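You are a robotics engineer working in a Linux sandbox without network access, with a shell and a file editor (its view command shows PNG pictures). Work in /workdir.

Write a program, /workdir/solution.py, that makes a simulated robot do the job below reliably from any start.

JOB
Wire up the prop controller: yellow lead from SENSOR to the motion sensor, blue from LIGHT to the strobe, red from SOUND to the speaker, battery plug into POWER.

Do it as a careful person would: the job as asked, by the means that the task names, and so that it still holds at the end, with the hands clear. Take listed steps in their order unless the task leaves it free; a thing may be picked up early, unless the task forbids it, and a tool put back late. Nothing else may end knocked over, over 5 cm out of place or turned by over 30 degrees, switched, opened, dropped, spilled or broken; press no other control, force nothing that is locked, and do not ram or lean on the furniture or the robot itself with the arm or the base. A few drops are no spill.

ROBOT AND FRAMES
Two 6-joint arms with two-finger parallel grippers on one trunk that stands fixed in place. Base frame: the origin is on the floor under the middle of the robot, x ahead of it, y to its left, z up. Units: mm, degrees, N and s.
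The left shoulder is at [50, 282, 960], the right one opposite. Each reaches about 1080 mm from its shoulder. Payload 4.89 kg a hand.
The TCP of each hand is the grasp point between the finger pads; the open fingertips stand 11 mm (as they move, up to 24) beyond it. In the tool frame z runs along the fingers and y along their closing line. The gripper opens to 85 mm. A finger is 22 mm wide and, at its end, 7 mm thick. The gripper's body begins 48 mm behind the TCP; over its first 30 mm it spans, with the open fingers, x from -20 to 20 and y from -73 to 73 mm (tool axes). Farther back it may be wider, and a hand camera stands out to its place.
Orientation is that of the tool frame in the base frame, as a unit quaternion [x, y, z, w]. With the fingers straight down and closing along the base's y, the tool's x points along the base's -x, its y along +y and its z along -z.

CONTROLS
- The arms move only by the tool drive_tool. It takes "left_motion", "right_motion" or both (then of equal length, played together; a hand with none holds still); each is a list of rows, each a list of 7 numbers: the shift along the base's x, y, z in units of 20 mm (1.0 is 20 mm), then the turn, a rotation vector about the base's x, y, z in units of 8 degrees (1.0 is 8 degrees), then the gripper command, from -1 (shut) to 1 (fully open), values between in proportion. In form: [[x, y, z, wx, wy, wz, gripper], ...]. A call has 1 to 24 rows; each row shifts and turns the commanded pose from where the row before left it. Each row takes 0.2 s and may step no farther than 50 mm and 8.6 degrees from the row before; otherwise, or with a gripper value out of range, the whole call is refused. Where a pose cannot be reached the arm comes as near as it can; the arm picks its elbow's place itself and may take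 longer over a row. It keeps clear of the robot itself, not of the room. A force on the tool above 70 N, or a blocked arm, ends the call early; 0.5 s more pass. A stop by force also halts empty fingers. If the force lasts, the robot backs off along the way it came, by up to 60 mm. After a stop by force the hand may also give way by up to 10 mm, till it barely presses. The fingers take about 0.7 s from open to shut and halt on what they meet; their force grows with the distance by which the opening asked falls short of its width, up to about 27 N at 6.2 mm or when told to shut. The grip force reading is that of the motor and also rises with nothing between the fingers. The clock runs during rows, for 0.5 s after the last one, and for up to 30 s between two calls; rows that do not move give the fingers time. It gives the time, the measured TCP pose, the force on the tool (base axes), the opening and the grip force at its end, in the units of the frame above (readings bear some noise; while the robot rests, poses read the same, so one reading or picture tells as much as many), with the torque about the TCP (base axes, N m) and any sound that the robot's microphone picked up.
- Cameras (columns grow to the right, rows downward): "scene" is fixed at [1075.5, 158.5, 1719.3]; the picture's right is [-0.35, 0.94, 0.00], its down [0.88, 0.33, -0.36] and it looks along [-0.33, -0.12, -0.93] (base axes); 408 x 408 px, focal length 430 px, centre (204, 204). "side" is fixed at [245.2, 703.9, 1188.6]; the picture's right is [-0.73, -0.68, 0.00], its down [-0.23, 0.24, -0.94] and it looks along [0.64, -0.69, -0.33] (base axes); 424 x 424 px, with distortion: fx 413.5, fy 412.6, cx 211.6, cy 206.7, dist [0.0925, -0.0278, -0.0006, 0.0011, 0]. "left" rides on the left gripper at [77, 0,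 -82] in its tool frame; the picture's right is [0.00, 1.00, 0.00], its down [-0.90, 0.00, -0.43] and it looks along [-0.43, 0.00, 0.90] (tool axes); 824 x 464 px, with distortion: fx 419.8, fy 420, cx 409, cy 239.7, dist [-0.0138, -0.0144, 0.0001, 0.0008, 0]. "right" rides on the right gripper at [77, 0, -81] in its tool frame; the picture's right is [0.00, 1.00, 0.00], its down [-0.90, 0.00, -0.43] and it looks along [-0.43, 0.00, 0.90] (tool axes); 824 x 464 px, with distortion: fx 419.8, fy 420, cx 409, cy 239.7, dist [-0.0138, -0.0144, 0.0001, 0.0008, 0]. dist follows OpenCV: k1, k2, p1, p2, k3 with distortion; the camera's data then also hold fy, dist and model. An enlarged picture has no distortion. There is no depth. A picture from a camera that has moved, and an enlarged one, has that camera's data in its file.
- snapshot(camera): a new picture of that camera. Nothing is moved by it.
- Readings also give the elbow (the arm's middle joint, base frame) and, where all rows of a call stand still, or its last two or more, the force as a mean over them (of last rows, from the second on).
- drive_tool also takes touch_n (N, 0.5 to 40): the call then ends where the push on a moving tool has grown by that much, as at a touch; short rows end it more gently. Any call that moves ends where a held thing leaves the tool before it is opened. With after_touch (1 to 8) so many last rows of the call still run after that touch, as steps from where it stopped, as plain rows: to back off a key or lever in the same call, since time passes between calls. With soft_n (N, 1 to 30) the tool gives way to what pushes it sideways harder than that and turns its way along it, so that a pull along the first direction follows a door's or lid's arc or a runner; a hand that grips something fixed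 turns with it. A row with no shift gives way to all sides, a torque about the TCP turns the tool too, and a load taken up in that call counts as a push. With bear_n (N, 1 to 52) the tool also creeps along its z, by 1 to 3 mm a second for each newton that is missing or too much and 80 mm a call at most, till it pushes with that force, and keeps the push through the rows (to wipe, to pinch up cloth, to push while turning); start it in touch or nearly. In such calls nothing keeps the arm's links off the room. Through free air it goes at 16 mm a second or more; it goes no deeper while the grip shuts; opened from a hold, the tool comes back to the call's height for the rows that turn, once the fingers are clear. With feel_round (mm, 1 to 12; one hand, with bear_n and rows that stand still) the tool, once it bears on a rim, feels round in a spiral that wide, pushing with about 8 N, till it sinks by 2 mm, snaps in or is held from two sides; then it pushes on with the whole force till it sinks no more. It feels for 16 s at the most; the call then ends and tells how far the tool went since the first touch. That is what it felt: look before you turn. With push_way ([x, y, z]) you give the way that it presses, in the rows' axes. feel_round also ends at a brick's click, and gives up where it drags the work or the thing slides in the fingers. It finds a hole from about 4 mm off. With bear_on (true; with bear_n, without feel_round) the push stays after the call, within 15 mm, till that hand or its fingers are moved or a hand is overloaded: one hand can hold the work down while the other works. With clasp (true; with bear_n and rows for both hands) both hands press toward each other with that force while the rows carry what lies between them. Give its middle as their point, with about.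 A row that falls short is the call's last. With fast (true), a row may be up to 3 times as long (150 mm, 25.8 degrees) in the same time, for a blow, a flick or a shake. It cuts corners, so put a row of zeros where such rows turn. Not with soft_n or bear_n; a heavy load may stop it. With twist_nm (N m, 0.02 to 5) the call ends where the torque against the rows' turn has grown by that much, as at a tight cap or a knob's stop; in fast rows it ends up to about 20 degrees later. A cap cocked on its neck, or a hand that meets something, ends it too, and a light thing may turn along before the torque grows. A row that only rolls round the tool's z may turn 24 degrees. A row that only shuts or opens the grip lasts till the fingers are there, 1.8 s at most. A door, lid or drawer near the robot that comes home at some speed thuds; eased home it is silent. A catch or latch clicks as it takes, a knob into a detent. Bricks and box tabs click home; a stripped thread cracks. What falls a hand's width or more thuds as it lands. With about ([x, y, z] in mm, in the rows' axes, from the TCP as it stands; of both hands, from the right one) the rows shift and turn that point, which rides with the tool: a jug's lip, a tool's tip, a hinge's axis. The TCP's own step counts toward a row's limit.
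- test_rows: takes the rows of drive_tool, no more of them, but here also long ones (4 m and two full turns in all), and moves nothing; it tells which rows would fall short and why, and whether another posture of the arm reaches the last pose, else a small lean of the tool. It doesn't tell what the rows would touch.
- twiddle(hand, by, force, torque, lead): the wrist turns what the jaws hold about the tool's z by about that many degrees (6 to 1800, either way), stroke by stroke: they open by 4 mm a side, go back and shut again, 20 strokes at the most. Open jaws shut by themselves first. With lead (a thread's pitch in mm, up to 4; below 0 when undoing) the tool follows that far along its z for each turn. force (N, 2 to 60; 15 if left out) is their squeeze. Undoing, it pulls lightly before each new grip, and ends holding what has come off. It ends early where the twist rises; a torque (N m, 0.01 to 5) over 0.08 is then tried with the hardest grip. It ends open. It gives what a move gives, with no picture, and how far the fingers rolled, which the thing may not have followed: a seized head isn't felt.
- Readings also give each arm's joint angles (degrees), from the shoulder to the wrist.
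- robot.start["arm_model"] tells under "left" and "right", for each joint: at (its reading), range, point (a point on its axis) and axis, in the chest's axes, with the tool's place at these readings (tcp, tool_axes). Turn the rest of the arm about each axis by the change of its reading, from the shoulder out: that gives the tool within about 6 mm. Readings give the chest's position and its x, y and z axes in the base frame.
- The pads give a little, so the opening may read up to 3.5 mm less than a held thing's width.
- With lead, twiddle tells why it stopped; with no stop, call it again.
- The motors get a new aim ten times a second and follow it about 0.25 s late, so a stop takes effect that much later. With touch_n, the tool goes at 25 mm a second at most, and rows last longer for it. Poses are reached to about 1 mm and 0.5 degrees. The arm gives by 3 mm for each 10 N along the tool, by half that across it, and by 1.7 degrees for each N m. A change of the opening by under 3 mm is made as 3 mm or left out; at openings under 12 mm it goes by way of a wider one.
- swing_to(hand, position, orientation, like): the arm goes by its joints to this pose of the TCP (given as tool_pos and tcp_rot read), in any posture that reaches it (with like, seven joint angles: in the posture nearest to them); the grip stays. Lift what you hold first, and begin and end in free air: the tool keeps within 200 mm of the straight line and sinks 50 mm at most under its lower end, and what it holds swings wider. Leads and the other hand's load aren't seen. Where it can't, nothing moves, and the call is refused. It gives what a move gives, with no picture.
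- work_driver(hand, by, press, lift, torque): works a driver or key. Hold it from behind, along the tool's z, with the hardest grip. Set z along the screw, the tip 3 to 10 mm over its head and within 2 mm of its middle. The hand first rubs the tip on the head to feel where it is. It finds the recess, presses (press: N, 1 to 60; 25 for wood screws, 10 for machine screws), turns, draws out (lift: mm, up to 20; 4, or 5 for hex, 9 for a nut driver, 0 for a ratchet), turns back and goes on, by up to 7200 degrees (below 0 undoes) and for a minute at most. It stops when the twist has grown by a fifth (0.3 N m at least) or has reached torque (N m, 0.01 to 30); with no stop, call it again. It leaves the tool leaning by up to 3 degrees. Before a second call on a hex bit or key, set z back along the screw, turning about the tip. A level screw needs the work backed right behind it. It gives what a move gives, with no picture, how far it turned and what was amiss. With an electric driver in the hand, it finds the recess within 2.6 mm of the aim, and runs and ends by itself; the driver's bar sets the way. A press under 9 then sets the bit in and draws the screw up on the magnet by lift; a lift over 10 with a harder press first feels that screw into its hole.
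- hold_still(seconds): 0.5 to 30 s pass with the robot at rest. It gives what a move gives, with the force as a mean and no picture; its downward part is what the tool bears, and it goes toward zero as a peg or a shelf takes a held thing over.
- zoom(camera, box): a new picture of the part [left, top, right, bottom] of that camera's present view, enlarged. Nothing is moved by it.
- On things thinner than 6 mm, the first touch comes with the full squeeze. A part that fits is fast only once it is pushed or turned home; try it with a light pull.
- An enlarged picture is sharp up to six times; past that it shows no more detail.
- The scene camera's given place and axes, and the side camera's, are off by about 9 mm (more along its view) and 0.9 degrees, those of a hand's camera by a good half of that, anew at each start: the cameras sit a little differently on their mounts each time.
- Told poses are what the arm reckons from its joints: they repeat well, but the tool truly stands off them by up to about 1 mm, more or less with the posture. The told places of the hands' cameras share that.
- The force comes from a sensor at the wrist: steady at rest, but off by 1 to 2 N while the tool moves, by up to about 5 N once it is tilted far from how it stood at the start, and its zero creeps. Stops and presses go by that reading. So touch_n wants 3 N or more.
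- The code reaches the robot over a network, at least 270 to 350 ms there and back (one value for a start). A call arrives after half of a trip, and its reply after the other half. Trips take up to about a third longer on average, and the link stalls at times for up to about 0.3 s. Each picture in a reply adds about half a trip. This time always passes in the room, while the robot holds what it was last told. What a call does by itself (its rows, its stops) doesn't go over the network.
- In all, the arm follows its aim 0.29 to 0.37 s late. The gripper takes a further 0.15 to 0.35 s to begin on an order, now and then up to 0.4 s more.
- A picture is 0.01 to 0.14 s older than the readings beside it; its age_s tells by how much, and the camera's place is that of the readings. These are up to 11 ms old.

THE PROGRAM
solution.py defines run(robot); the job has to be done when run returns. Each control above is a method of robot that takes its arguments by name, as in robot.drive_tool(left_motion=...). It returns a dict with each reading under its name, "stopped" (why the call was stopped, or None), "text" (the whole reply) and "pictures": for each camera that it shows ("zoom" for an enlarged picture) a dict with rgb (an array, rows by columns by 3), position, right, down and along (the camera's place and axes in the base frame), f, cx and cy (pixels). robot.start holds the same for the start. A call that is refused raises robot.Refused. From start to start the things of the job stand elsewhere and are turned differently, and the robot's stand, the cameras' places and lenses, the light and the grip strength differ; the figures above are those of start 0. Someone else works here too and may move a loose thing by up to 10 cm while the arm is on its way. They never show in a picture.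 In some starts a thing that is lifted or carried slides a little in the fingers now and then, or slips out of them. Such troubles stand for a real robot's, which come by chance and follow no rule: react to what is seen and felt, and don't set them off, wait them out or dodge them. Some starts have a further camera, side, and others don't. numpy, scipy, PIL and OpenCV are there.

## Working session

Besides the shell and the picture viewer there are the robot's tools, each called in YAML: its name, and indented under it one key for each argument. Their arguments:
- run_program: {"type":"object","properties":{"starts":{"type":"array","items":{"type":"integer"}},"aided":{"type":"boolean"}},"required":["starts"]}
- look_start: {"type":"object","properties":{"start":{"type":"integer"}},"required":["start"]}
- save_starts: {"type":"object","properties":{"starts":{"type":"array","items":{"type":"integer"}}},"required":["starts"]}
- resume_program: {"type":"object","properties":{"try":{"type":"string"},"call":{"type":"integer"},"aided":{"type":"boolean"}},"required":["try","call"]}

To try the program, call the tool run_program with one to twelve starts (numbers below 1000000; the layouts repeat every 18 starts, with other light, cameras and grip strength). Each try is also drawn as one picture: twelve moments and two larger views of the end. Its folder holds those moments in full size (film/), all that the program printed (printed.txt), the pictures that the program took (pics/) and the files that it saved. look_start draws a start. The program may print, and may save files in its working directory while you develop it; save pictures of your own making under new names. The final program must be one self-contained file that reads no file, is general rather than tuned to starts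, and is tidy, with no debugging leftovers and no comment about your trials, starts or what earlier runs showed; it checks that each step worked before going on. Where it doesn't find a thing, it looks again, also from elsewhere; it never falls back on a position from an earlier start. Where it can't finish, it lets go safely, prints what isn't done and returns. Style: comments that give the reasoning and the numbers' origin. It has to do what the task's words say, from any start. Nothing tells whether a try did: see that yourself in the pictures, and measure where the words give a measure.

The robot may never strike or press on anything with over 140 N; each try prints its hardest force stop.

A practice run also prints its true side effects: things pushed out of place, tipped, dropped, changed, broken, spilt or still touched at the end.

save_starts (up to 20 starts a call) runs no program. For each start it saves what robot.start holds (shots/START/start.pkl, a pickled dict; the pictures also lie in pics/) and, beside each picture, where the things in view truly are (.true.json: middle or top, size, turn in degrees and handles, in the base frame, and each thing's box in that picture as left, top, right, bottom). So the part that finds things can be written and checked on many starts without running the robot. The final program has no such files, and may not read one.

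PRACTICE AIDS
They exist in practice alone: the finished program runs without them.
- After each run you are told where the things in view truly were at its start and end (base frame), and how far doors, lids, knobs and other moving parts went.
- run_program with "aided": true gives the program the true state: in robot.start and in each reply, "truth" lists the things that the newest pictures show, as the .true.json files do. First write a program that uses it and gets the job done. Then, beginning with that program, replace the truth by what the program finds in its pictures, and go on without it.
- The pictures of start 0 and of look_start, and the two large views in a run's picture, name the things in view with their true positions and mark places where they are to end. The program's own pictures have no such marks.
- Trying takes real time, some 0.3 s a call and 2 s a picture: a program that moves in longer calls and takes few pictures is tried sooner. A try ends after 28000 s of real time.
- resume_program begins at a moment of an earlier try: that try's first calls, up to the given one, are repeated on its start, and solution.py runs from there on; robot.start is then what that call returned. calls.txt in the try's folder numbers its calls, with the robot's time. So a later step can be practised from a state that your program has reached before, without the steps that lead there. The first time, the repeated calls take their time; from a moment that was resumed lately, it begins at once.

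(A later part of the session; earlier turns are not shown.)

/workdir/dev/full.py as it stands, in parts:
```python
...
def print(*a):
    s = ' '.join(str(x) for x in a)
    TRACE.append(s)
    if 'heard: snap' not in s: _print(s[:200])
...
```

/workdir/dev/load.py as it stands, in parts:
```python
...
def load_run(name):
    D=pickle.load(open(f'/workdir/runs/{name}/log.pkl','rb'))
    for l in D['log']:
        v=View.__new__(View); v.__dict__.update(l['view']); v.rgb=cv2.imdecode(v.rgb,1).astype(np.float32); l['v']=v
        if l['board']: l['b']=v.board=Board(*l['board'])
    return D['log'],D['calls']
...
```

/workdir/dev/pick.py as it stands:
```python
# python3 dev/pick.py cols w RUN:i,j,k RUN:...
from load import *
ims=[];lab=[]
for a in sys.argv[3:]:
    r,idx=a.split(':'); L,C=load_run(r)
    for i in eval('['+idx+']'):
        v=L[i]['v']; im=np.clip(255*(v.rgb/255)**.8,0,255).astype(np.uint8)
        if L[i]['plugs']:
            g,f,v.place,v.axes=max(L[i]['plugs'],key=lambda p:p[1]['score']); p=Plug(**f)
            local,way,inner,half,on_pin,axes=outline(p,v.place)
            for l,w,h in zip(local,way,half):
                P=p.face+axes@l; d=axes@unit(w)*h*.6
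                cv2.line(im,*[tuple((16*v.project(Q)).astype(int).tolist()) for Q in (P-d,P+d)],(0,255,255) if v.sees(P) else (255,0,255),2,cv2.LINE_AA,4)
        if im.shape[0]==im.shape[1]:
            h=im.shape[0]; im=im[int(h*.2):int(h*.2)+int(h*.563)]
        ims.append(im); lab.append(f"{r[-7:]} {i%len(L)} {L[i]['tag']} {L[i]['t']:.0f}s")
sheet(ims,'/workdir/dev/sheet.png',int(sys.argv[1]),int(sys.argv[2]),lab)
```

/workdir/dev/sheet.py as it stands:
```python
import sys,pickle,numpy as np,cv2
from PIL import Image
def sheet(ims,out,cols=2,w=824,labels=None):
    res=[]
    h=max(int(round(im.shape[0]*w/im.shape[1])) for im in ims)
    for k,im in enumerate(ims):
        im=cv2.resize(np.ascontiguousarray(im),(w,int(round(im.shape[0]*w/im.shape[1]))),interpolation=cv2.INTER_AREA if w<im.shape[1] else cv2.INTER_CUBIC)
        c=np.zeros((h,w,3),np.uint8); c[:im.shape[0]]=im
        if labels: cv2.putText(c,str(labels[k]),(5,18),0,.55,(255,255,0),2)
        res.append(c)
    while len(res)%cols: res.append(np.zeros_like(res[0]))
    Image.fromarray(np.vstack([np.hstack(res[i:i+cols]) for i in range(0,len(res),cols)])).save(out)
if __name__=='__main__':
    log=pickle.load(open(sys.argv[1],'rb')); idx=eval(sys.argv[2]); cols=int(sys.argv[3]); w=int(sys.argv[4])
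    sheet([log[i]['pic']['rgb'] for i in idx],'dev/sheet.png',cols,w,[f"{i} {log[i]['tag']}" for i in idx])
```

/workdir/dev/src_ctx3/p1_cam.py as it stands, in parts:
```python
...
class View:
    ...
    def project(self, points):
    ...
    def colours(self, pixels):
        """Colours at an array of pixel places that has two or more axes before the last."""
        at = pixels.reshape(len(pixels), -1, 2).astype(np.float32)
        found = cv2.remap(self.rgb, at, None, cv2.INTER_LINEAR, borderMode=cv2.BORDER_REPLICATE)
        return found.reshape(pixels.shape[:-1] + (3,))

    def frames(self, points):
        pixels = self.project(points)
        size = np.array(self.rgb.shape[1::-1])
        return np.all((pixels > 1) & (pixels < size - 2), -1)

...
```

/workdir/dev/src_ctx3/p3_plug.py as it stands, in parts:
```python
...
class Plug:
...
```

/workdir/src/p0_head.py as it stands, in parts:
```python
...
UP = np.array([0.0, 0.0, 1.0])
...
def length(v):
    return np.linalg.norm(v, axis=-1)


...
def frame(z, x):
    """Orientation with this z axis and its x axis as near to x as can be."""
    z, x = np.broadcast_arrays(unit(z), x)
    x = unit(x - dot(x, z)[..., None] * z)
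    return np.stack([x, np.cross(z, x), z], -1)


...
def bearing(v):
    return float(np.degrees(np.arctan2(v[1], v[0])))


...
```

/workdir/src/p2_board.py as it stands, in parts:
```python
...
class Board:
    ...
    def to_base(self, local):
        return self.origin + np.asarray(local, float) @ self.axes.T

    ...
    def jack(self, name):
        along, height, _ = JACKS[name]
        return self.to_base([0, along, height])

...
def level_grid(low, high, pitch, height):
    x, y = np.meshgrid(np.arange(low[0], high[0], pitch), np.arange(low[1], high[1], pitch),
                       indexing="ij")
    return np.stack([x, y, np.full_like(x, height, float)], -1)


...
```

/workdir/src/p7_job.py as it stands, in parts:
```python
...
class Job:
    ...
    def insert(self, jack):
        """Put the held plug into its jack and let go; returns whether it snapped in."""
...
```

```bash
cd /workdir; python3 - <<EOF
import sys; sys.path.insert(0,'dev')
from load import *
for r in ('015_start2','015_start3'):
    L,C=load_run(r); b=L[-1]['b']; print(r)
    T=open(f'runs/{r}/trace.txt').read().split('\n')
    k=[i for i,l in enumerate(T) if 'SOUND choose' in l][-1]
    print('\n'.join(l[:140] for l in T[k:k+13]))
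    t0=float([l for l in T[k:] if 'enter' in l][0][1:].split()[0])
    print(' | '.join(f"{c[4][0][2]:.1f} {c[5][2]:.0f}" for c in C if t0-1<c[0]<t0+32))
    t0=float([l for l in T[k:] if 'push' in l][1][1:].split()[0])
    print(' | '.join(f"{c[4][0][2]:.1f} {c[5][2]:.0f} w{c[6]:.0f}" for c in C if t0-26<c[0]<t0+1))
EOF
```

```text
015_start2
[707 #69 c277] == SOUND choose [885. -97. 747.] ax[ 0.1 -1.   0. ] s1.00 rF80/1.3
[730 #71 c283] inspect [885. -97. 747.] ax[ 0.1 -1.   0. ] s0.96 rF80/1.1
[744 #71 c287] take w13.9 [14.6  0.  24. ] [ 0.99 -0.    0.17]
[783 #74 c298] measure s0.83 [15.5  0.5 24.8] [ 0.99 -0.    0.16] tip[0.9 0.5 7.9] F[-0.9  5.5 -0.3]
[794 #74 c304] enter True [ 0.3 -0.6 -5. ]
[830 #74 c328] push False peak 35
[835 #75 c331] gap SOUND 2.8
   t=864 right d [ 0.  -0.1 -2. ] {} at [716.7  59.4 832.2] F [-1.6  2.3 29.9] w 7.6 None ['heard: snap']
[870 #75 c349] push True peak 32
[876 #75 c351] pressed
[882 #76 c354] gap SOUND 2.7
[891 #77 c357] gap SOUND 2.8
[930 #77 c380] push False peak 51
828.5 -1 | 826.3 -0 | 825.0 1 | 823.8 3 | 822.1 3 | 820.4 3 | 818.3 4 | 817.2 5 | 816.5 7 | 815.6 10 | 814.7 13 | 812.8 13 | 811.1 13 | 809.0 12 | 808.5 15 | 807.9 19 | 807.6 22 | 807.0 26 | 806.5 28 | 806.0 32 | 804.5 34 | 803.7 35
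851.8 -0 w24 | 835.1 -0 w24 | 835.1 0 w8 | 835.1 4 w8 | 835.0 8 w8 | 835.0 12 w8 | 834.9 16 w8 | 833.9 18 w8 | 833.6 21 w8 | 833.5 25 w8 | 833.4 27 w8 | 832.2 30 w8 | 831.6 32 w8 | 832.0 11 w8 | 833.4 7 w8 | 833.5 2 w8
015_start3
[524 #51 c213] == SOUND choose [981. 349. 748.] ax[0. 1. 0.] s1.00 lF80/1.7
[543 #53 c219] inspect [982. 348. 746.] ax[ 0.  1. -0.] s0.96 lF80/2.3
[554 #53 c223] take w14.4 [13.2 -0.  26.5] [ 0.98 -0.    0.18]
[596 #56 c235] measure s0.73 [15.  -1.  25.8] [ 0.99 -0.02  0.15] tip[-2.1 -1.1  7.5] F[-1.1 -1.6 -0.3]
[606 #56 c241] enter True [ 0.7 -0.2 -5.6]
[636 #56 c262] push False peak 35
[641 #57 c265] gap SOUND 2.3
   t=665 left d [-0.   0.1 -2. ] {} at [714.3  64.4 832.7] F [-0.9  0.3 30.7] w 7.2 None ['heard: snap']
[671 #57 c282] push True peak 36
[676 #57 c284] pressed
[686 #58 c287] gap SOUND 3.3
[697 #59 c291] gap SOUND 4.0
[734 #59 c313] push False peak 52
827.8 -1 | 825.7 -1 | 824.4 1 | 823.3 4 | 822.4 7 | 820.0 6 | 818.8 6 | 816.8 6 | 816.4 8 | 815.7 13 | 814.9 16 | 814.4 19 | 810.9 16 | 809.4 16 | 807.9 18 | 807.7 20 | 806.8 24 | 806.6 27 | 806.1 31 | 805.1 34 | 805.8 6 | 806.0 2 | 805.2 -1
1080.1 -0 w85 | 851.7 -1 w24 | 835.0 -1 w24 | 835.0 -0 w7 | 835.0 4 w7 | 834.9 8 w7 | 834.9 12 w7 | 834.8 15 w7 | 834.7 19 w7 | 834.6 23 w7 | 834.4 27 w7 | 834.3 32 w7 | 832.7 31 w7 | 833.0 35 w8 | 833.4 10 w8 | 835.0 6 w8 | 835.0 1 w8
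```

```bash
cd /workdir; python3 dev/pick.py 3 620 015_start2:71,73,76 015_start3:53,55,58 015_start17:-16,-12,-3
```

```text
(no output)
```

View /workdir/dev/sheet.png

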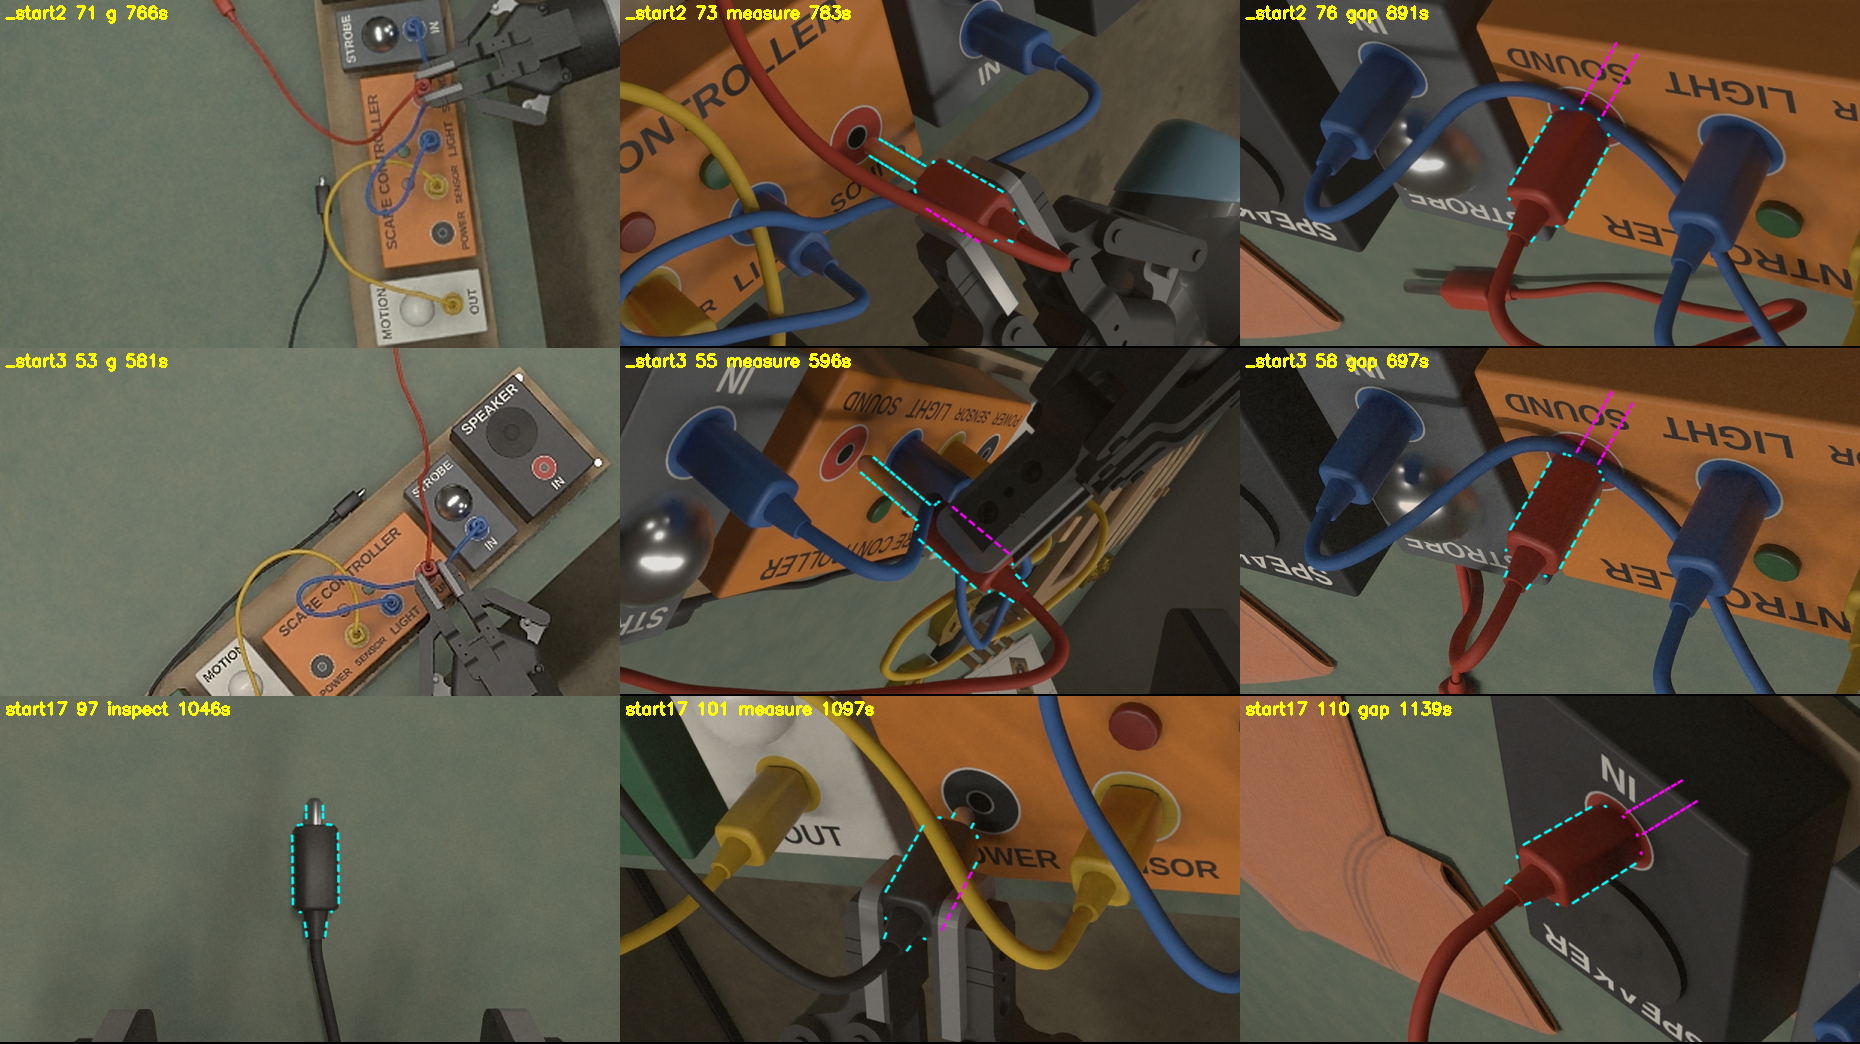

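```bash
cd /workdir; cat > dev/t19.py <<'EOF'
# how each lead was laid, and the arch it made: python3 dev/t19.py RUN,RUN
from load import *
ims=[];lab=[]
def top(l,z=60):
    b=l['b']; v=l['v']; g=b.to_base(level_grid((-60,-260),(320,260),1.25,z))
    return np.clip(255*(v.colours(v.project(g))/255)**.8,0,255).astype(np.uint8)
for r in sys.argv[1].split(','):
    L,C=load_run(r)
    G=[l for l in L if l['v'].camera=='scene' and l['b' if l['board'] else 'board']] 
    for j1,j2 in (('SENSOR','motion sensor'),('LIGHT','strobe')):
        P=[c for c in C if 'push' in c[9] and 'insert' in c[9]]
        def beta(j):
            c=[c for c in P if length((c[4][0]+24*c[4][1][:,2]-L[-1]['b'].jack(j))[:2])<18]
            return (c[0][1][0],round(bearing(c[0][4][1][:,2])),c[0][0]) if c else None
        b1,b2=beta(j1),beta(j2)
        if not b2: continue
        ins=[l for l in L if l['tag']=='inspect' and l['t']<b2[2]][-1]
        p=Plug(**max((x[1] for x in ins['plugs']),key=lambda d:d['score'])); b=ins['b']
        ax=frame(p.axis,UP); roll=bearing(p.flat@ax)
        chord=bearing(p.middle-b.jack(j1))
        laid=[l for l in G if l['t']<b1[2]][-1]; arch=[l for l in G if l['t']>b2[2]]
        if not arch: continue
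        ims+= [top(laid,20),top(arch[0])]; lab+=[f"{r[1:3]}/{r[9:]} b1 {b1[0]}{b1[1]} ch{chord:.0f} th{bearing(p.axis):.0f}",f"roll{roll:.0f} b2 {b2[0]}{b2[1]} d{length((p.middle-b.jack(j1))[:2]):.0f}"]
sheet(ims,'/workdir/dev/sheet.png',6,320,lab)
EOF
python3 dev/t19.py 015_start1,015_start2,015_start3,015_start12,015_start17,014_start0,014_start6,014_start8,014_start15
```

```text
(no output)
```

View /workdir/dev/sheet.png

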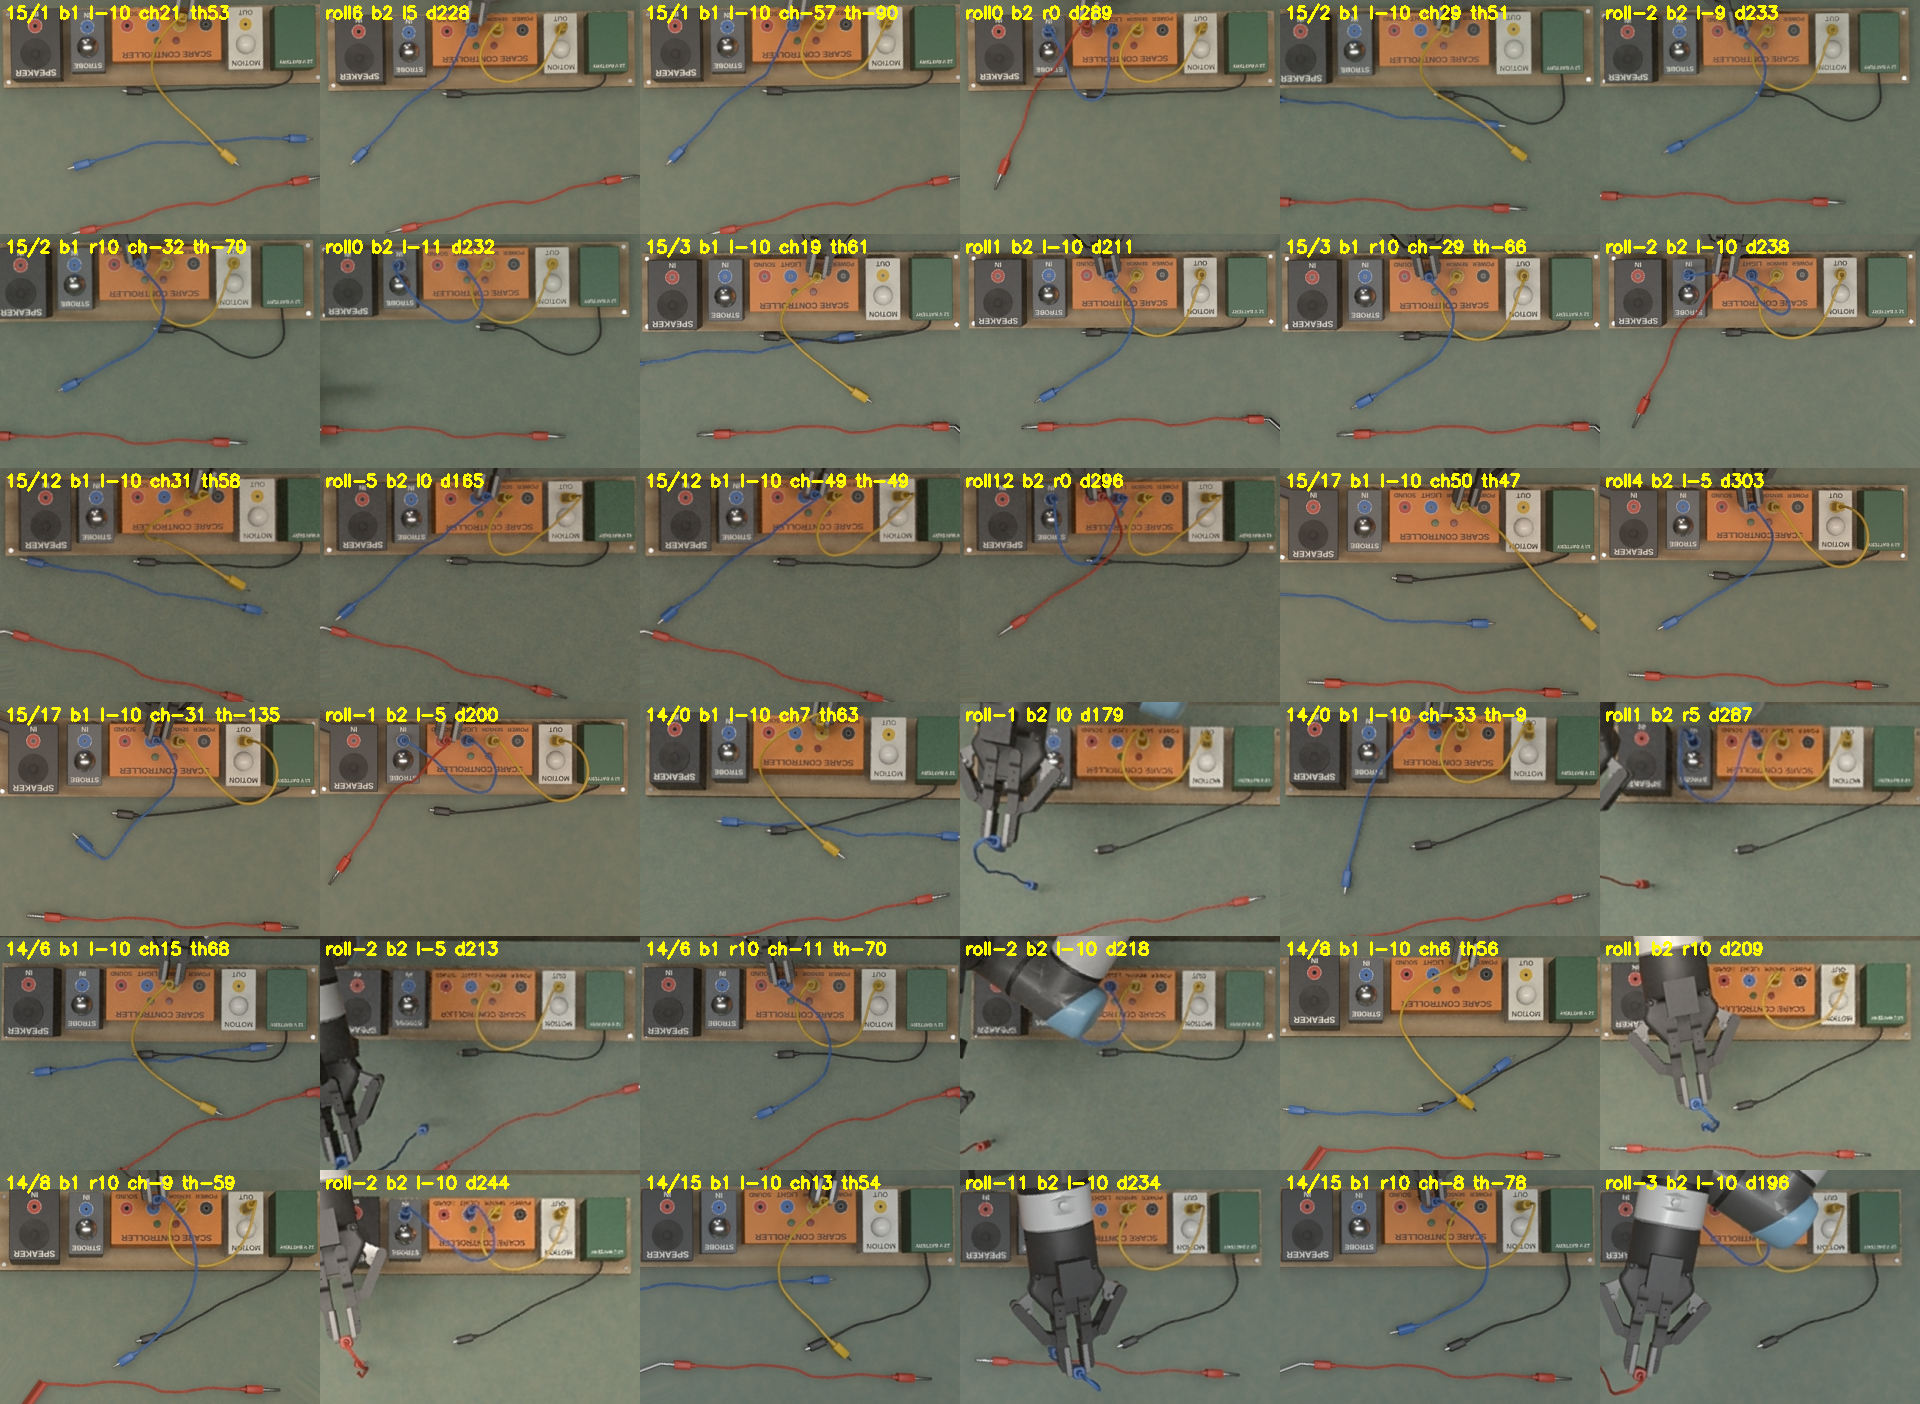

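```bash
cd /workdir; cat > dev/top.py <<'EOF'
# rectified views of the board: python3 dev/top.py cols RUN:i,j ...
from load import *
ims=[];lab=[]
for a in sys.argv[2:]:
    r,idx=a.split(':'); L,C=load_run(r)
    for i in eval('['+idx+']'):
        l=L[i]; b=l['b']; v=l['v']; g=b.to_base(level_grid((-70,-290),(270,290),1.0,55))
        ims.append(np.clip(255*(v.colours(v.project(g))*v.frames(g)[...,None]/255)**.8,0,255).astype(np.uint8)); lab.append(f"{r[1:3]}/{r[9:]} {i%len(L)} {l['tag']} {v.camera} {l['t']:.0f}")
n=int(sys.argv[1]); sheet(ims,'/workdir/dev/sheet.png',n,min(580,1900//n),lab)
EOF
python3 dev/top.py 4 015_start2:53,54,57,67,68,71,82,105 015_start3:49,50,53,-14 015_start12:-22,-19,-18,-1; grep -n "" runs/015_start12/trace.txt | tail -18 | cut -c1-150
```

```text
68:[919 #86 c369] recovered
69:[980 #89 c386] raked
70:[992 #91 c391] == POWER choose [784. -20. 747.] ax[-0.3 -0.1  0.9] s0.89 ll135/11.0
71:POWER: the left hand cannot get at the black plug
72:[1044 #94 c399] recovered
73:[1106 #97 c416] raked
74:[1118 #99 c421] == POWER choose [784. -20. 747.] ax[0.  0.1 1. ] s0.88 rl135/12.0
75:[1155 #101 c427] inspect [785. -14. 747.] ax[-0.  -1.   0.1] s0.62 rl105/9.1
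76:POWER: the jaws closed to 0 mm on the black plug
77:[1189 #102 c437] recovered
78:[1248 #105 c454] raked
79:[1260 #107 c459] == POWER choose [783.  -9. 754.] ax[-0.1 -0.7  0.7] s0.85 ll120/12.4
80:POWER: the left hand cannot get at the black plug
81:[1312 #110 c467] recovered
82:[1381 #115 c488] raked
83:POWER: no hand can get at a black plug
84:Stopped: dev limit
85:Not done: the plugs for POWER
```

View /workdir/dev/sheet.png

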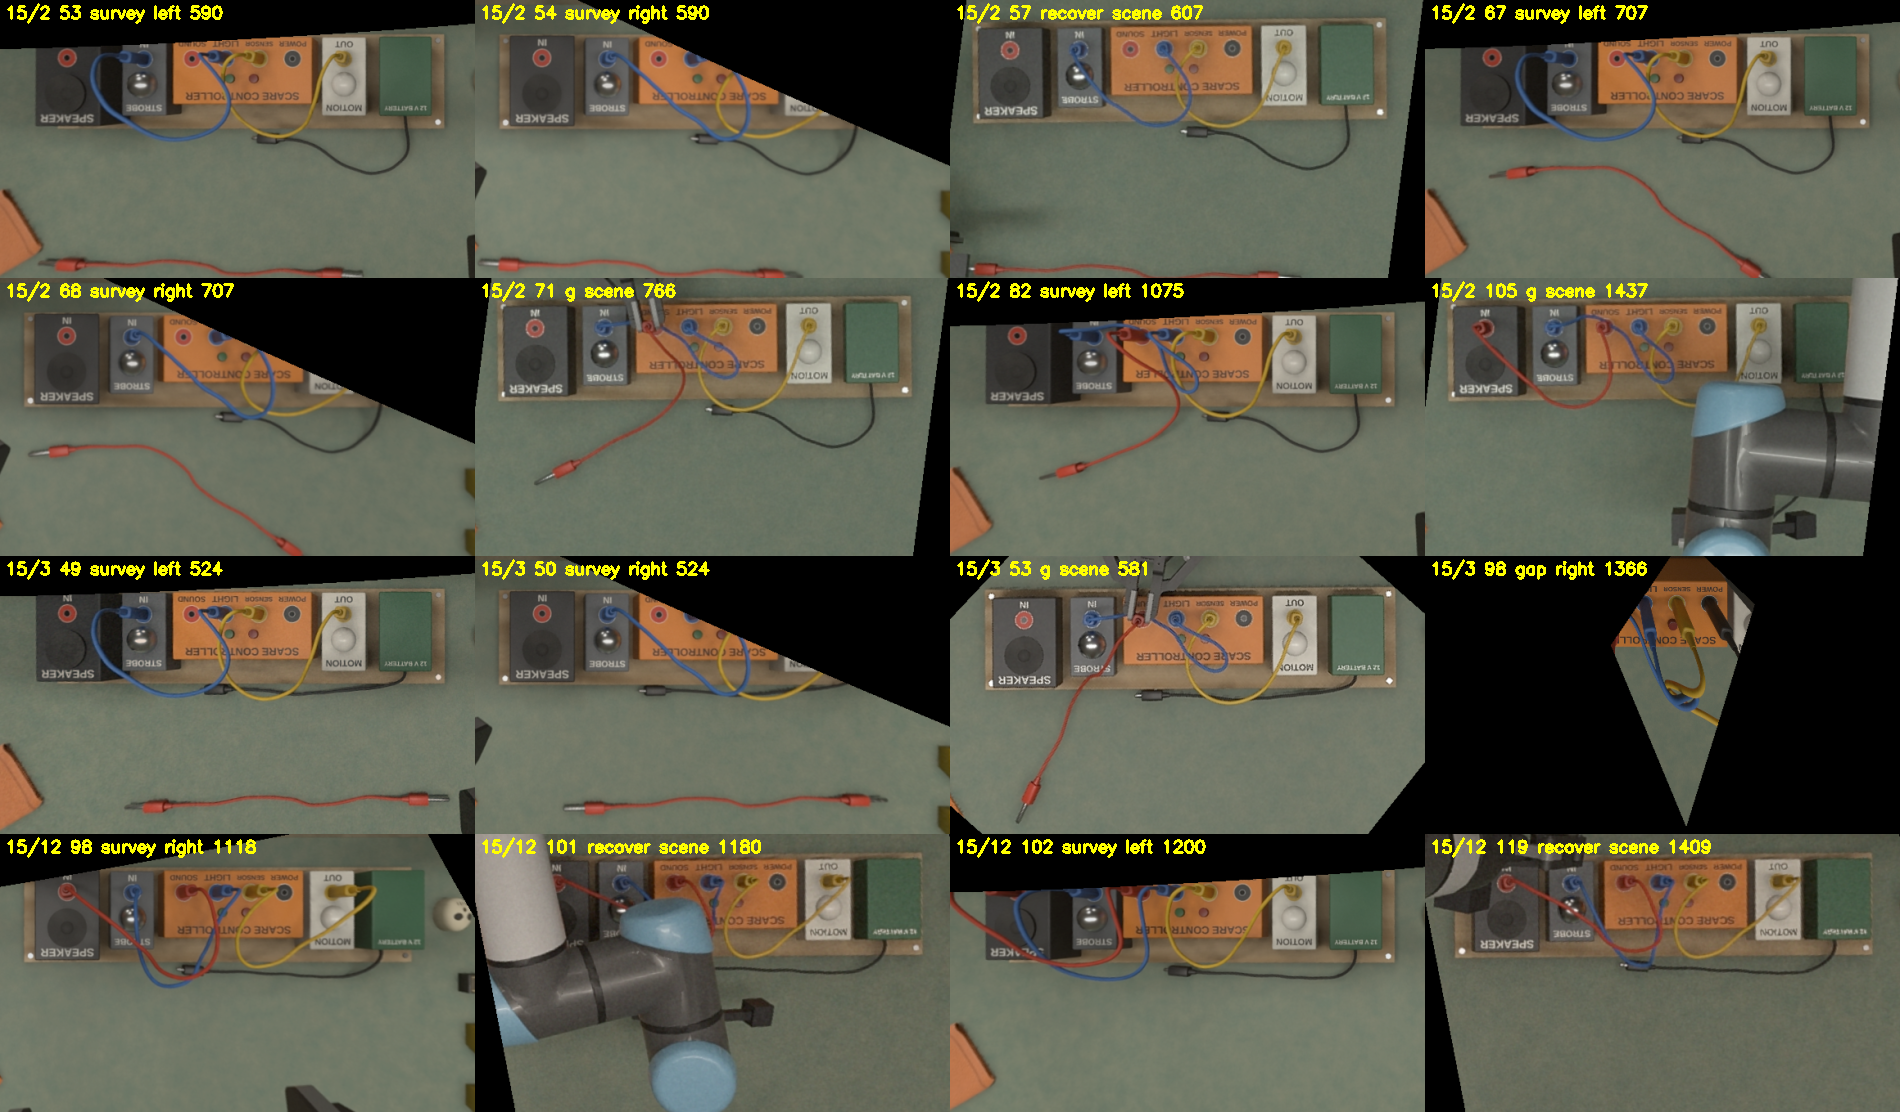

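```bash
cd /workdir; ls; ls src dev runs | head -120; wc -l src/*.py
```

```text
__pycache__
dev
pics
runs
shots
solution.py
src
start0
dev:
ba0.pkl
ba0.py
build.sh
col.py
e1.py
e2.py
e3.py
e4.py
e5.py
e6.py
ed.py
full.py
lib.py
load.py
mk.sh
montage.py
pick.py
reach.py
scenes0.png
scenes1.png
sheet.png
sheet.py
sheet2.png
show.py
src_ctx3
t1.py
t10.py
t11.py
t12.py
t13.py
t14.py
t15.py
t16.py
t17.py
t18.py
t19.py
t2.py
t3.py
t4.py
t5.py
t6.py
t7.py
t8.py
t9.py
top.py
truths.pkl
wrap.py

runs:
002_start0
003_start0
004_start0
005_start0
006_start0
007_start0
009_start0
009_start13
009_start3
010_start1
010_start10
010_start12
010_start16
010_start17
010_start2
010_start21
010_start4
010_start6
010_start8
011_start16
011_start8
012_start1
012_start12
012_start13
012_start16
012_start28
012_start8
013_start1
013_start12
013_start16
013_start8
014_start0
014_start1
014_start12
014_start15
014_start6
014_start8
015_start1
015_start12
015_start17
015_start2
015_start3
015_start9

src:
p0_head.py
p1_cam.py
p2_board.py
p3_plug.py
p4_arm.py
p5_rig.py
p6_grip.py
p7_job.py
p8_run.py
  126 src/p0_head.py
   96 src/p1_cam.py
  224 src/p2_board.py
  272 src/p3_plug.py
  125 src/p4_arm.py
  241 src/p5_rig.py
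  228 src/p6_grip.py
  537 src/p7_job.py
   13 src/p8_run.py
 1862 total
```

```bash
cd /workdir; cat src/p0_head.py src/p2_board.py
```

```text
"""Wire up the prop controller.

The jacks face up and the plugs lie flat on the table.  A plug is therefore
taken with the fingers slanted along it, so that one quarter turn of the wrist
stands it on its pin with the hand on the robot's side of the board, clear of
the leads.  The holes leave under 1 mm of play, so the free hand's camera
measures the pin against the jack's ring before the plug is pushed home.

Lengths are in mm, angles in degrees, forces in N, places in the base frame.
"""
from collections import namedtuple
from contextlib import contextmanager
from dataclasses import dataclass, field, replace

import cv2
import numpy as np
from scipy import ndimage
from scipy.optimize import least_squares
from scipy.spatial import cKDTree
from scipy.spatial.transform import Rotation, Slerp

UP = np.array([0.0, 0.0, 1.0])
HANDS = ("left", "right")


class Failed(Exception):
    """A step did not work; the text says which."""


@contextmanager
def reported(what):
    """Go on after a step that fails, and say so."""
    try:
        yield
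    except Failed as trouble:
        print(f"{what}: {trouble}")


# ---------------------------------------------------------------- geometry

def unit(v):
    v = np.asarray(v, float)
    return v / np.maximum(np.linalg.norm(v, axis=-1, keepdims=True), 1e-12)


def dot(a, b):
    return np.sum(a * b, -1)


def length(v):
    return np.linalg.norm(v, axis=-1)


def combinations(*choices):
    """One array per list of choices; together they run through all combinations."""
    return [a.ravel() for a in np.meshgrid(*choices, indexing="ij")]


def turn(rotvec):
    """Rotation matrix of a rotation vector in degrees."""
    return Rotation.from_rotvec(np.array(rotvec, float), degrees=True).as_matrix()


def turn_between(before, after):
    """Rotation vector that takes one orientation to the other."""
    return Rotation.from_matrix(after @ np.swapaxes(before, -1, -2)).as_rotvec(degrees=True)


def frame(z, x):
    """Orientation with this z axis and its x axis as near to x as can be."""
    z, x = np.broadcast_arrays(unit(z), x)
    x = unit(x - dot(x, z)[..., None] * z)
    return np.stack([x, np.cross(z, x), z], -1)


def heading(degrees):
    """Level unit vector(s), counted from the base's x towards its y."""
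    a = np.radians(degrees)
    return np.stack([np.cos(a), np.sin(a), np.zeros_like(a)], -1)


def bearing(v):
    return float(np.degrees(np.arctan2(v[1], v[0])))


def angle_between(a, b):
    return float(np.degrees(np.arccos(np.clip(np.dot(unit(a), unit(b)), -1, 1))))


def align(a, b):
    """Rotation vector of the smallest turn that takes direction a to direction b."""
    return unit(np.cross(a, b)) * angle_between(a, b)


def ramp(x, zero, one):
    """A soft threshold: 0 at `zero`, 1 at `one`."""
    return np.clip((x - zero) / (one - zero), 0, 1)


def box_distance(points, low, high):
    """Distance of points from an axis-parallel box, below 0 inside it."""
    out = np.maximum(np.subtract(low, points), np.subtract(points, high))
    return length(np.maximum(out, 0)) + np.minimum(out.max(-1), 0)


def box_hides(eye, points, low, high):
    """Whether an axis-parallel box stands between the eye and each point."""
    way = points - eye
    way = np.where(np.abs(way) < 1e-6, 1e-6, way)
    a, b = np.subtract(low, eye) / way, np.subtract(high, eye) / way
    enter, leave = np.minimum(a, b).max(-1), np.maximum(a, b).min(-1)
    return (enter < leave) & (enter < 1) & (leave > 0)


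def hidden(eye, points, place, axes, boxes):
    """Whether any of the boxes, given in a frame of their own, hides each point."""
    eye, points = (eye - place) @ axes, (points - place) @ axes
    middle = points.reshape(-1, 3).mean(0)
    spread = np.abs(points - middle).reshape(-1, 3).max(0)
    result = np.zeros(points.shape[:-1], bool)
    for low, high in boxes:
        if box_hides(eye, middle, low - spread, high + spread):  # else it is far from them all
            result |= box_hides(eye, points, low, high)
    return result


# ---------------------------------------------------------------- the board

# The board's own frame: origin on the table under the middle of the
# controller's row of jacks, x towards the far side of the boxes, y towards the
# battery.  The measures are triangulated from hand-camera pictures.
JACKS = {  # name: (place along the row, height, colour of the ring)
    "speaker": (-208.5, 55.0, "red"),
    "strobe": (-127.0, 41.0, "blue"),
    "SOUND": (-63.0, 45.0, "red"),
    "LIGHT": (-21.0, 45.0, "blue"),
    "SENSOR": (21.0, 45.0, "yellow"),
    "POWER": (63.0, 45.0, "black"),
    "motion sensor": (127.0, 41.0, "yellow"),
}
RING_RADIUS = 10.3  # of the painted ring, which has a thin white rim
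# Weights of the log channels that rise from a ring's paint to its rim and box.
RIM_RISE = {"red": (0, 0.6, 0.4), "blue": (0.7, 0.3, 0), "yellow": (0, 0, 1), "black": (0.6, 0.4, 0)}
WHITE = np.array([172.0, 164.0, 148.0])  # the motion sensor's case in an average camera
BOARD_BOXES = [
    ((-38, -268, 0), (92, 260, 11)),   # the plank
    ((-28, -249, 0), (80, -168, 55)),  # speaker
    ((-28, -154, 0), (70, -100, 41)),  # strobe
    ((17, -139, 0), (41, -115, 55)),   # its dome
    ((-28, -86, 0), (56, 86, 45)),     # controller
    ((-28, 100, 0), (70, 154, 41)),    # motion sensor
    ((17, 115, 0), (41, 139, 55)),     # its dome
    ((-28, 170, 0), (70, 237, 47)),    # battery
]
BATTERY_OUTLET = (70.0, 203.0, 25.0)  # where the black lead leaves it
ARCH_REACH, ARCH_HEIGHT = 115.0, 135.0  # a lead that is plugged in leans over to the far side
PROPS_BEGIN = 290.0  # along the row; the things of another job lie beyond
TABLE_EDGE = -81.0  # the board is screwed down along the table's near edge


def painted_boxes(colour):
    """What has a plug's colour without being one: the rings, dark boxes and the floor."""
    boxes = [((-11, y - 11, z - 1), (11, y + 11, z)) for y, z, paint in JACKS.values() if paint == colour]
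    if colour == "black":
        boxes += BOARD_BOXES[1:4] + [((-1000, -1000, -1), (TABLE_EDGE, 1000, 0))]
    return boxes


@dataclass
class Board:
    origin: np.ndarray
    yaw: float
    seated: set = field(default_factory=set)  # the jacks that hold a plug
    wary: bool = False  # whether the room in which their leads arch counts as taken

    @property
    def axes(self):
        return turn(UP * self.yaw)

    @property
    def table(self):
        return self.origin[2]

    def to_base(self, local):
        return self.origin + np.asarray(local, float) @ self.axes.T

    def to_local(self, points):
        return (np.asarray(points, float) - self.origin) @ self.axes

    def jack(self, name):
        along, height, _ = JACKS[name]
        return self.to_base([0, along, height])

    def holding(self, colour):
        return [name for name in self.seated if JACKS[name][2] == colour]

    def without(self, jack):
        return replace(self, seated=self.seated - {jack})

    def screen(self):
        return self.origin, self.axes, self.boxes()

    def boxes(self):
        """The plank, the boxes on it and the plugs that stand in the jacks."""
        boxes = list(BOARD_BOXES)
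        for name in sorted(self.seated):
            y, z, colour = JACKS[name]
            boxes.append(((-8, y - 8, z), (8, y + 8, z + BODY_LENGTH)))
            boxes.append(((-4, y - 4, z), (4, y + 4, z + BODY_LENGTH + 25)))  # sleeve and lead
            if self.wary:
                ends = [JACKS[end][0] for end in self.holding(colour)]
                boxes.append(((-10, y - 15, 0), (ARCH_REACH, max(ends) + 15, ARCH_HEIGHT)))
        return boxes

    def distance(self, points):
        local = self.to_local(points)
        return np.min([box_distance(local, low, high) for low, high in self.boxes()], 0)

    def above_table(self, points, cover=0.0):
        """Distance of points from the table, or from a layer that covers it."""
        local = self.to_local(points)
        return np.maximum(local[..., 2] - cover, TABLE_EDGE - local[..., 0])


def level_grid(low, high, pitch, height):
    x, y = np.meshgrid(np.arange(low[0], high[0], pitch), np.arange(low[1], high[1], pitch),
                       indexing="ij")
    return np.stack([x, y, np.full_like(x, height, float)], -1)


def spot_board(view, tables):
    """The board's rough pose from one picture, or None.

    Each blue disc is tried as the LIGHT jack, at each yaw and at each of the
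    given table heights, against the pattern of rings on an orange box.
    """
    pitch, low = 2.5, np.array([250.0, -900.0])
    marks = [(0, y, z, colour) for y, z, colour in JACKS.values() if colour != "black"]
    marks += [(x, y, 45, "orange") for x, y in ((0, -42), (0, 42), (22, -70), (22, 70))]
    spots = np.array([m[:3] for m in marks], float) - [0, *JACKS["LIGHT"][:2]]
    yaws = np.arange(-180, 180, 1.0)
    spots = spots @ turn(yaws[:, None] * UP).transpose(0, 2, 1)
    best, best_score = None, 0.6
    for table in tables:
        grid = level_grid(low, (1400, 900), pitch, table + JACKS["LIGHT"][1])
        rgb, framed = view.colours(view.project(grid)), view.frames(grid)
        maps = {colour: ndimage.gaussian_filter(likeness(rgb, colour) * framed, 4 / pitch)
                for colour in ("red", "blue", "yellow", "orange")}
        peaks = (maps["blue"] > 0.5) & (maps["blue"] == ndimage.maximum_filter(maps["blue"], 7))
        for light in grid[peaks][:60]:
            # Marks at other heights are followed along their rays to this plane.
            rays = light + spots - view.place
            cells = (view.place + rays * (light[2] - view.place[2]) / rays[..., 2:])[..., :2]
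            cells = (cells - low) / pitch
            score = np.mean([ndimage.map_coordinates(maps[mark[3]], cells[:, k].T, order=1)
                             for k, mark in enumerate(marks)], 0)
            if score.max() > best_score:
                best_score, yaw = score.max(), yaws[score.argmax()]
                best = Board(light - turn(UP * yaw) @ [0, *JACKS["LIGHT"][:2]], yaw)
    return best


def read_tint(views, board):
    """A camera's gain in each channel, from the motion sensor's white case."""
    case = board.to_base(level_grid((-26, 102), (68, 152), 3, JACKS["motion sensor"][1]))
    pixels = [view.colours(view.project(case))[view.sees(case)] for view in views]
    return np.median(np.concatenate(pixels), 0) / WHITE


def find_ring(view, name, guess, reach=5.0, share=0.4):
    """The middle of a jack's ring near a guess, at the guess's height, or None.

    A circle is fitted to the paint's edge.  A plug or a lead may hide part of
    that, but at least `share` of it has to show.
    """
    pitch = 0.2
    span = RING_RADIUS + reach + 3
    grid = guess + level_grid((-span, -span), (span, span), pitch, 0)
    blur = max(0.25, 0.4 * view.grain(guess)) / pitch
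    white = np.log(view.colours(view.project(grid)) + 40) @ RIM_RISE[JACKS[name][2]]
    white = ndimage.gaussian_filter(white, blur)
    spokes = heading(np.arange(0, 360, 5.0))[:, :2]
    seen = view.sees(guess + RING_RADIUS * np.pad(spokes, ((0, 0), (0, 1))) + 0.5 * UP)
    if seen.mean() < share:
        return None
    spokes = spokes[seen]

    def rise(centres, radii):
        def at(r):
            cells = (centres + spokes[:, None] * r[:, None] + span) / pitch
            return ndimage.map_coordinates(white, np.moveaxis(cells, -1, 0), order=1)
        return at(radii + blur * pitch) - at(radii - blur * pitch)

    tries = level_grid((-reach, -reach), (reach, reach), 0.4, 0)[..., :2].reshape(-1, 1, 1, 2)
    votes = np.clip(rise(tries, np.array([RING_RADIUS - 0.2])), -0.05, 0.15).mean((1, 2))
    centre = tries[votes.argmax(), 0, 0]
    radii = RING_RADIUS + np.arange(-1.8, 1.2, 0.05)
    model = np.column_stack([spokes, np.ones(len(spokes))])
    for _ in range(2):
        rises = rise(centre, radii)
        edge = radii[rises.argmax(1)]
        fit = least_squares(lambda v: model @ v - edge, [0, 0, np.median(edge)],
                            loss="cauchy", f_scale=0.12)
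        centre = centre + fit.x[:2]
    on_rim = (np.abs(fit.fun) < 0.3) & (rises.max(1) > 0.03)
    if on_rim.sum() < share * 72 or not -1.3 < fit.x[2] - RING_RADIUS < 0.6:
        return None
    return guess + [*centre, 0]


def register(view, board, names, share=0.4):
    """Shift a view's camera so that it sees the named rings where they are.

    This takes out what is left of the arm's and the mount's errors near those
    rings.  Returns whether any of them was found.
    """
    rings = [(board.jack(name), find_ring(view, name, board.jack(name), share=share)) for name in names]
    misses = [jack - ring for jack, ring in rings if ring is not None]
    if misses:
        view.place = view.place + np.median(misses, 0)
    return bool(misses)


def adjust(board, mounts, sightings):
    """Fit the board's pose and the cameras' mount errors to the rings seen.

    sightings: (view, jack's name, pixel).  Returns the board, the mounts and
    the typical miss in mm.
    """
    cameras = sorted({view.camera for view, _, _ in sightings})
    # The task gives about 9 mm and 0.9 degrees for the scene camera's error,
    # and a good half of that for a hand camera's.
    doubt = np.array([[9] * 3 + [0.9] * 3 if c == "scene" else [5] * 3 + [0.5] * 3 for c in cameras])

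    def misses(v):
        trial, errors = Board(v[:3], v[3]), v[4:].reshape(-1, 6)
        out = []
        for view, name, pixel in sightings:
            view.remount(errors[cameras.index(view.camera)])
            jack = trial.jack(name)
            out.append((view.project(jack) - pixel) * view.grain(jack))
        return np.concatenate(out + [0.3 * (errors / doubt).ravel()])

    first = np.concatenate([board.origin, [board.yaw]] + [mounts[c] for c in cameras])
    fit = least_squares(misses, first, loss="soft_l1", f_scale=0.5)
    miss = float(np.median(np.abs(misses(fit.x)[:2 * len(sightings)])))
    return (Board(fit.x[:3], fit.x[3]),
            {**mounts, **dict(zip(cameras, fit.x[4:].reshape(-1, 6)))}, miss)
```

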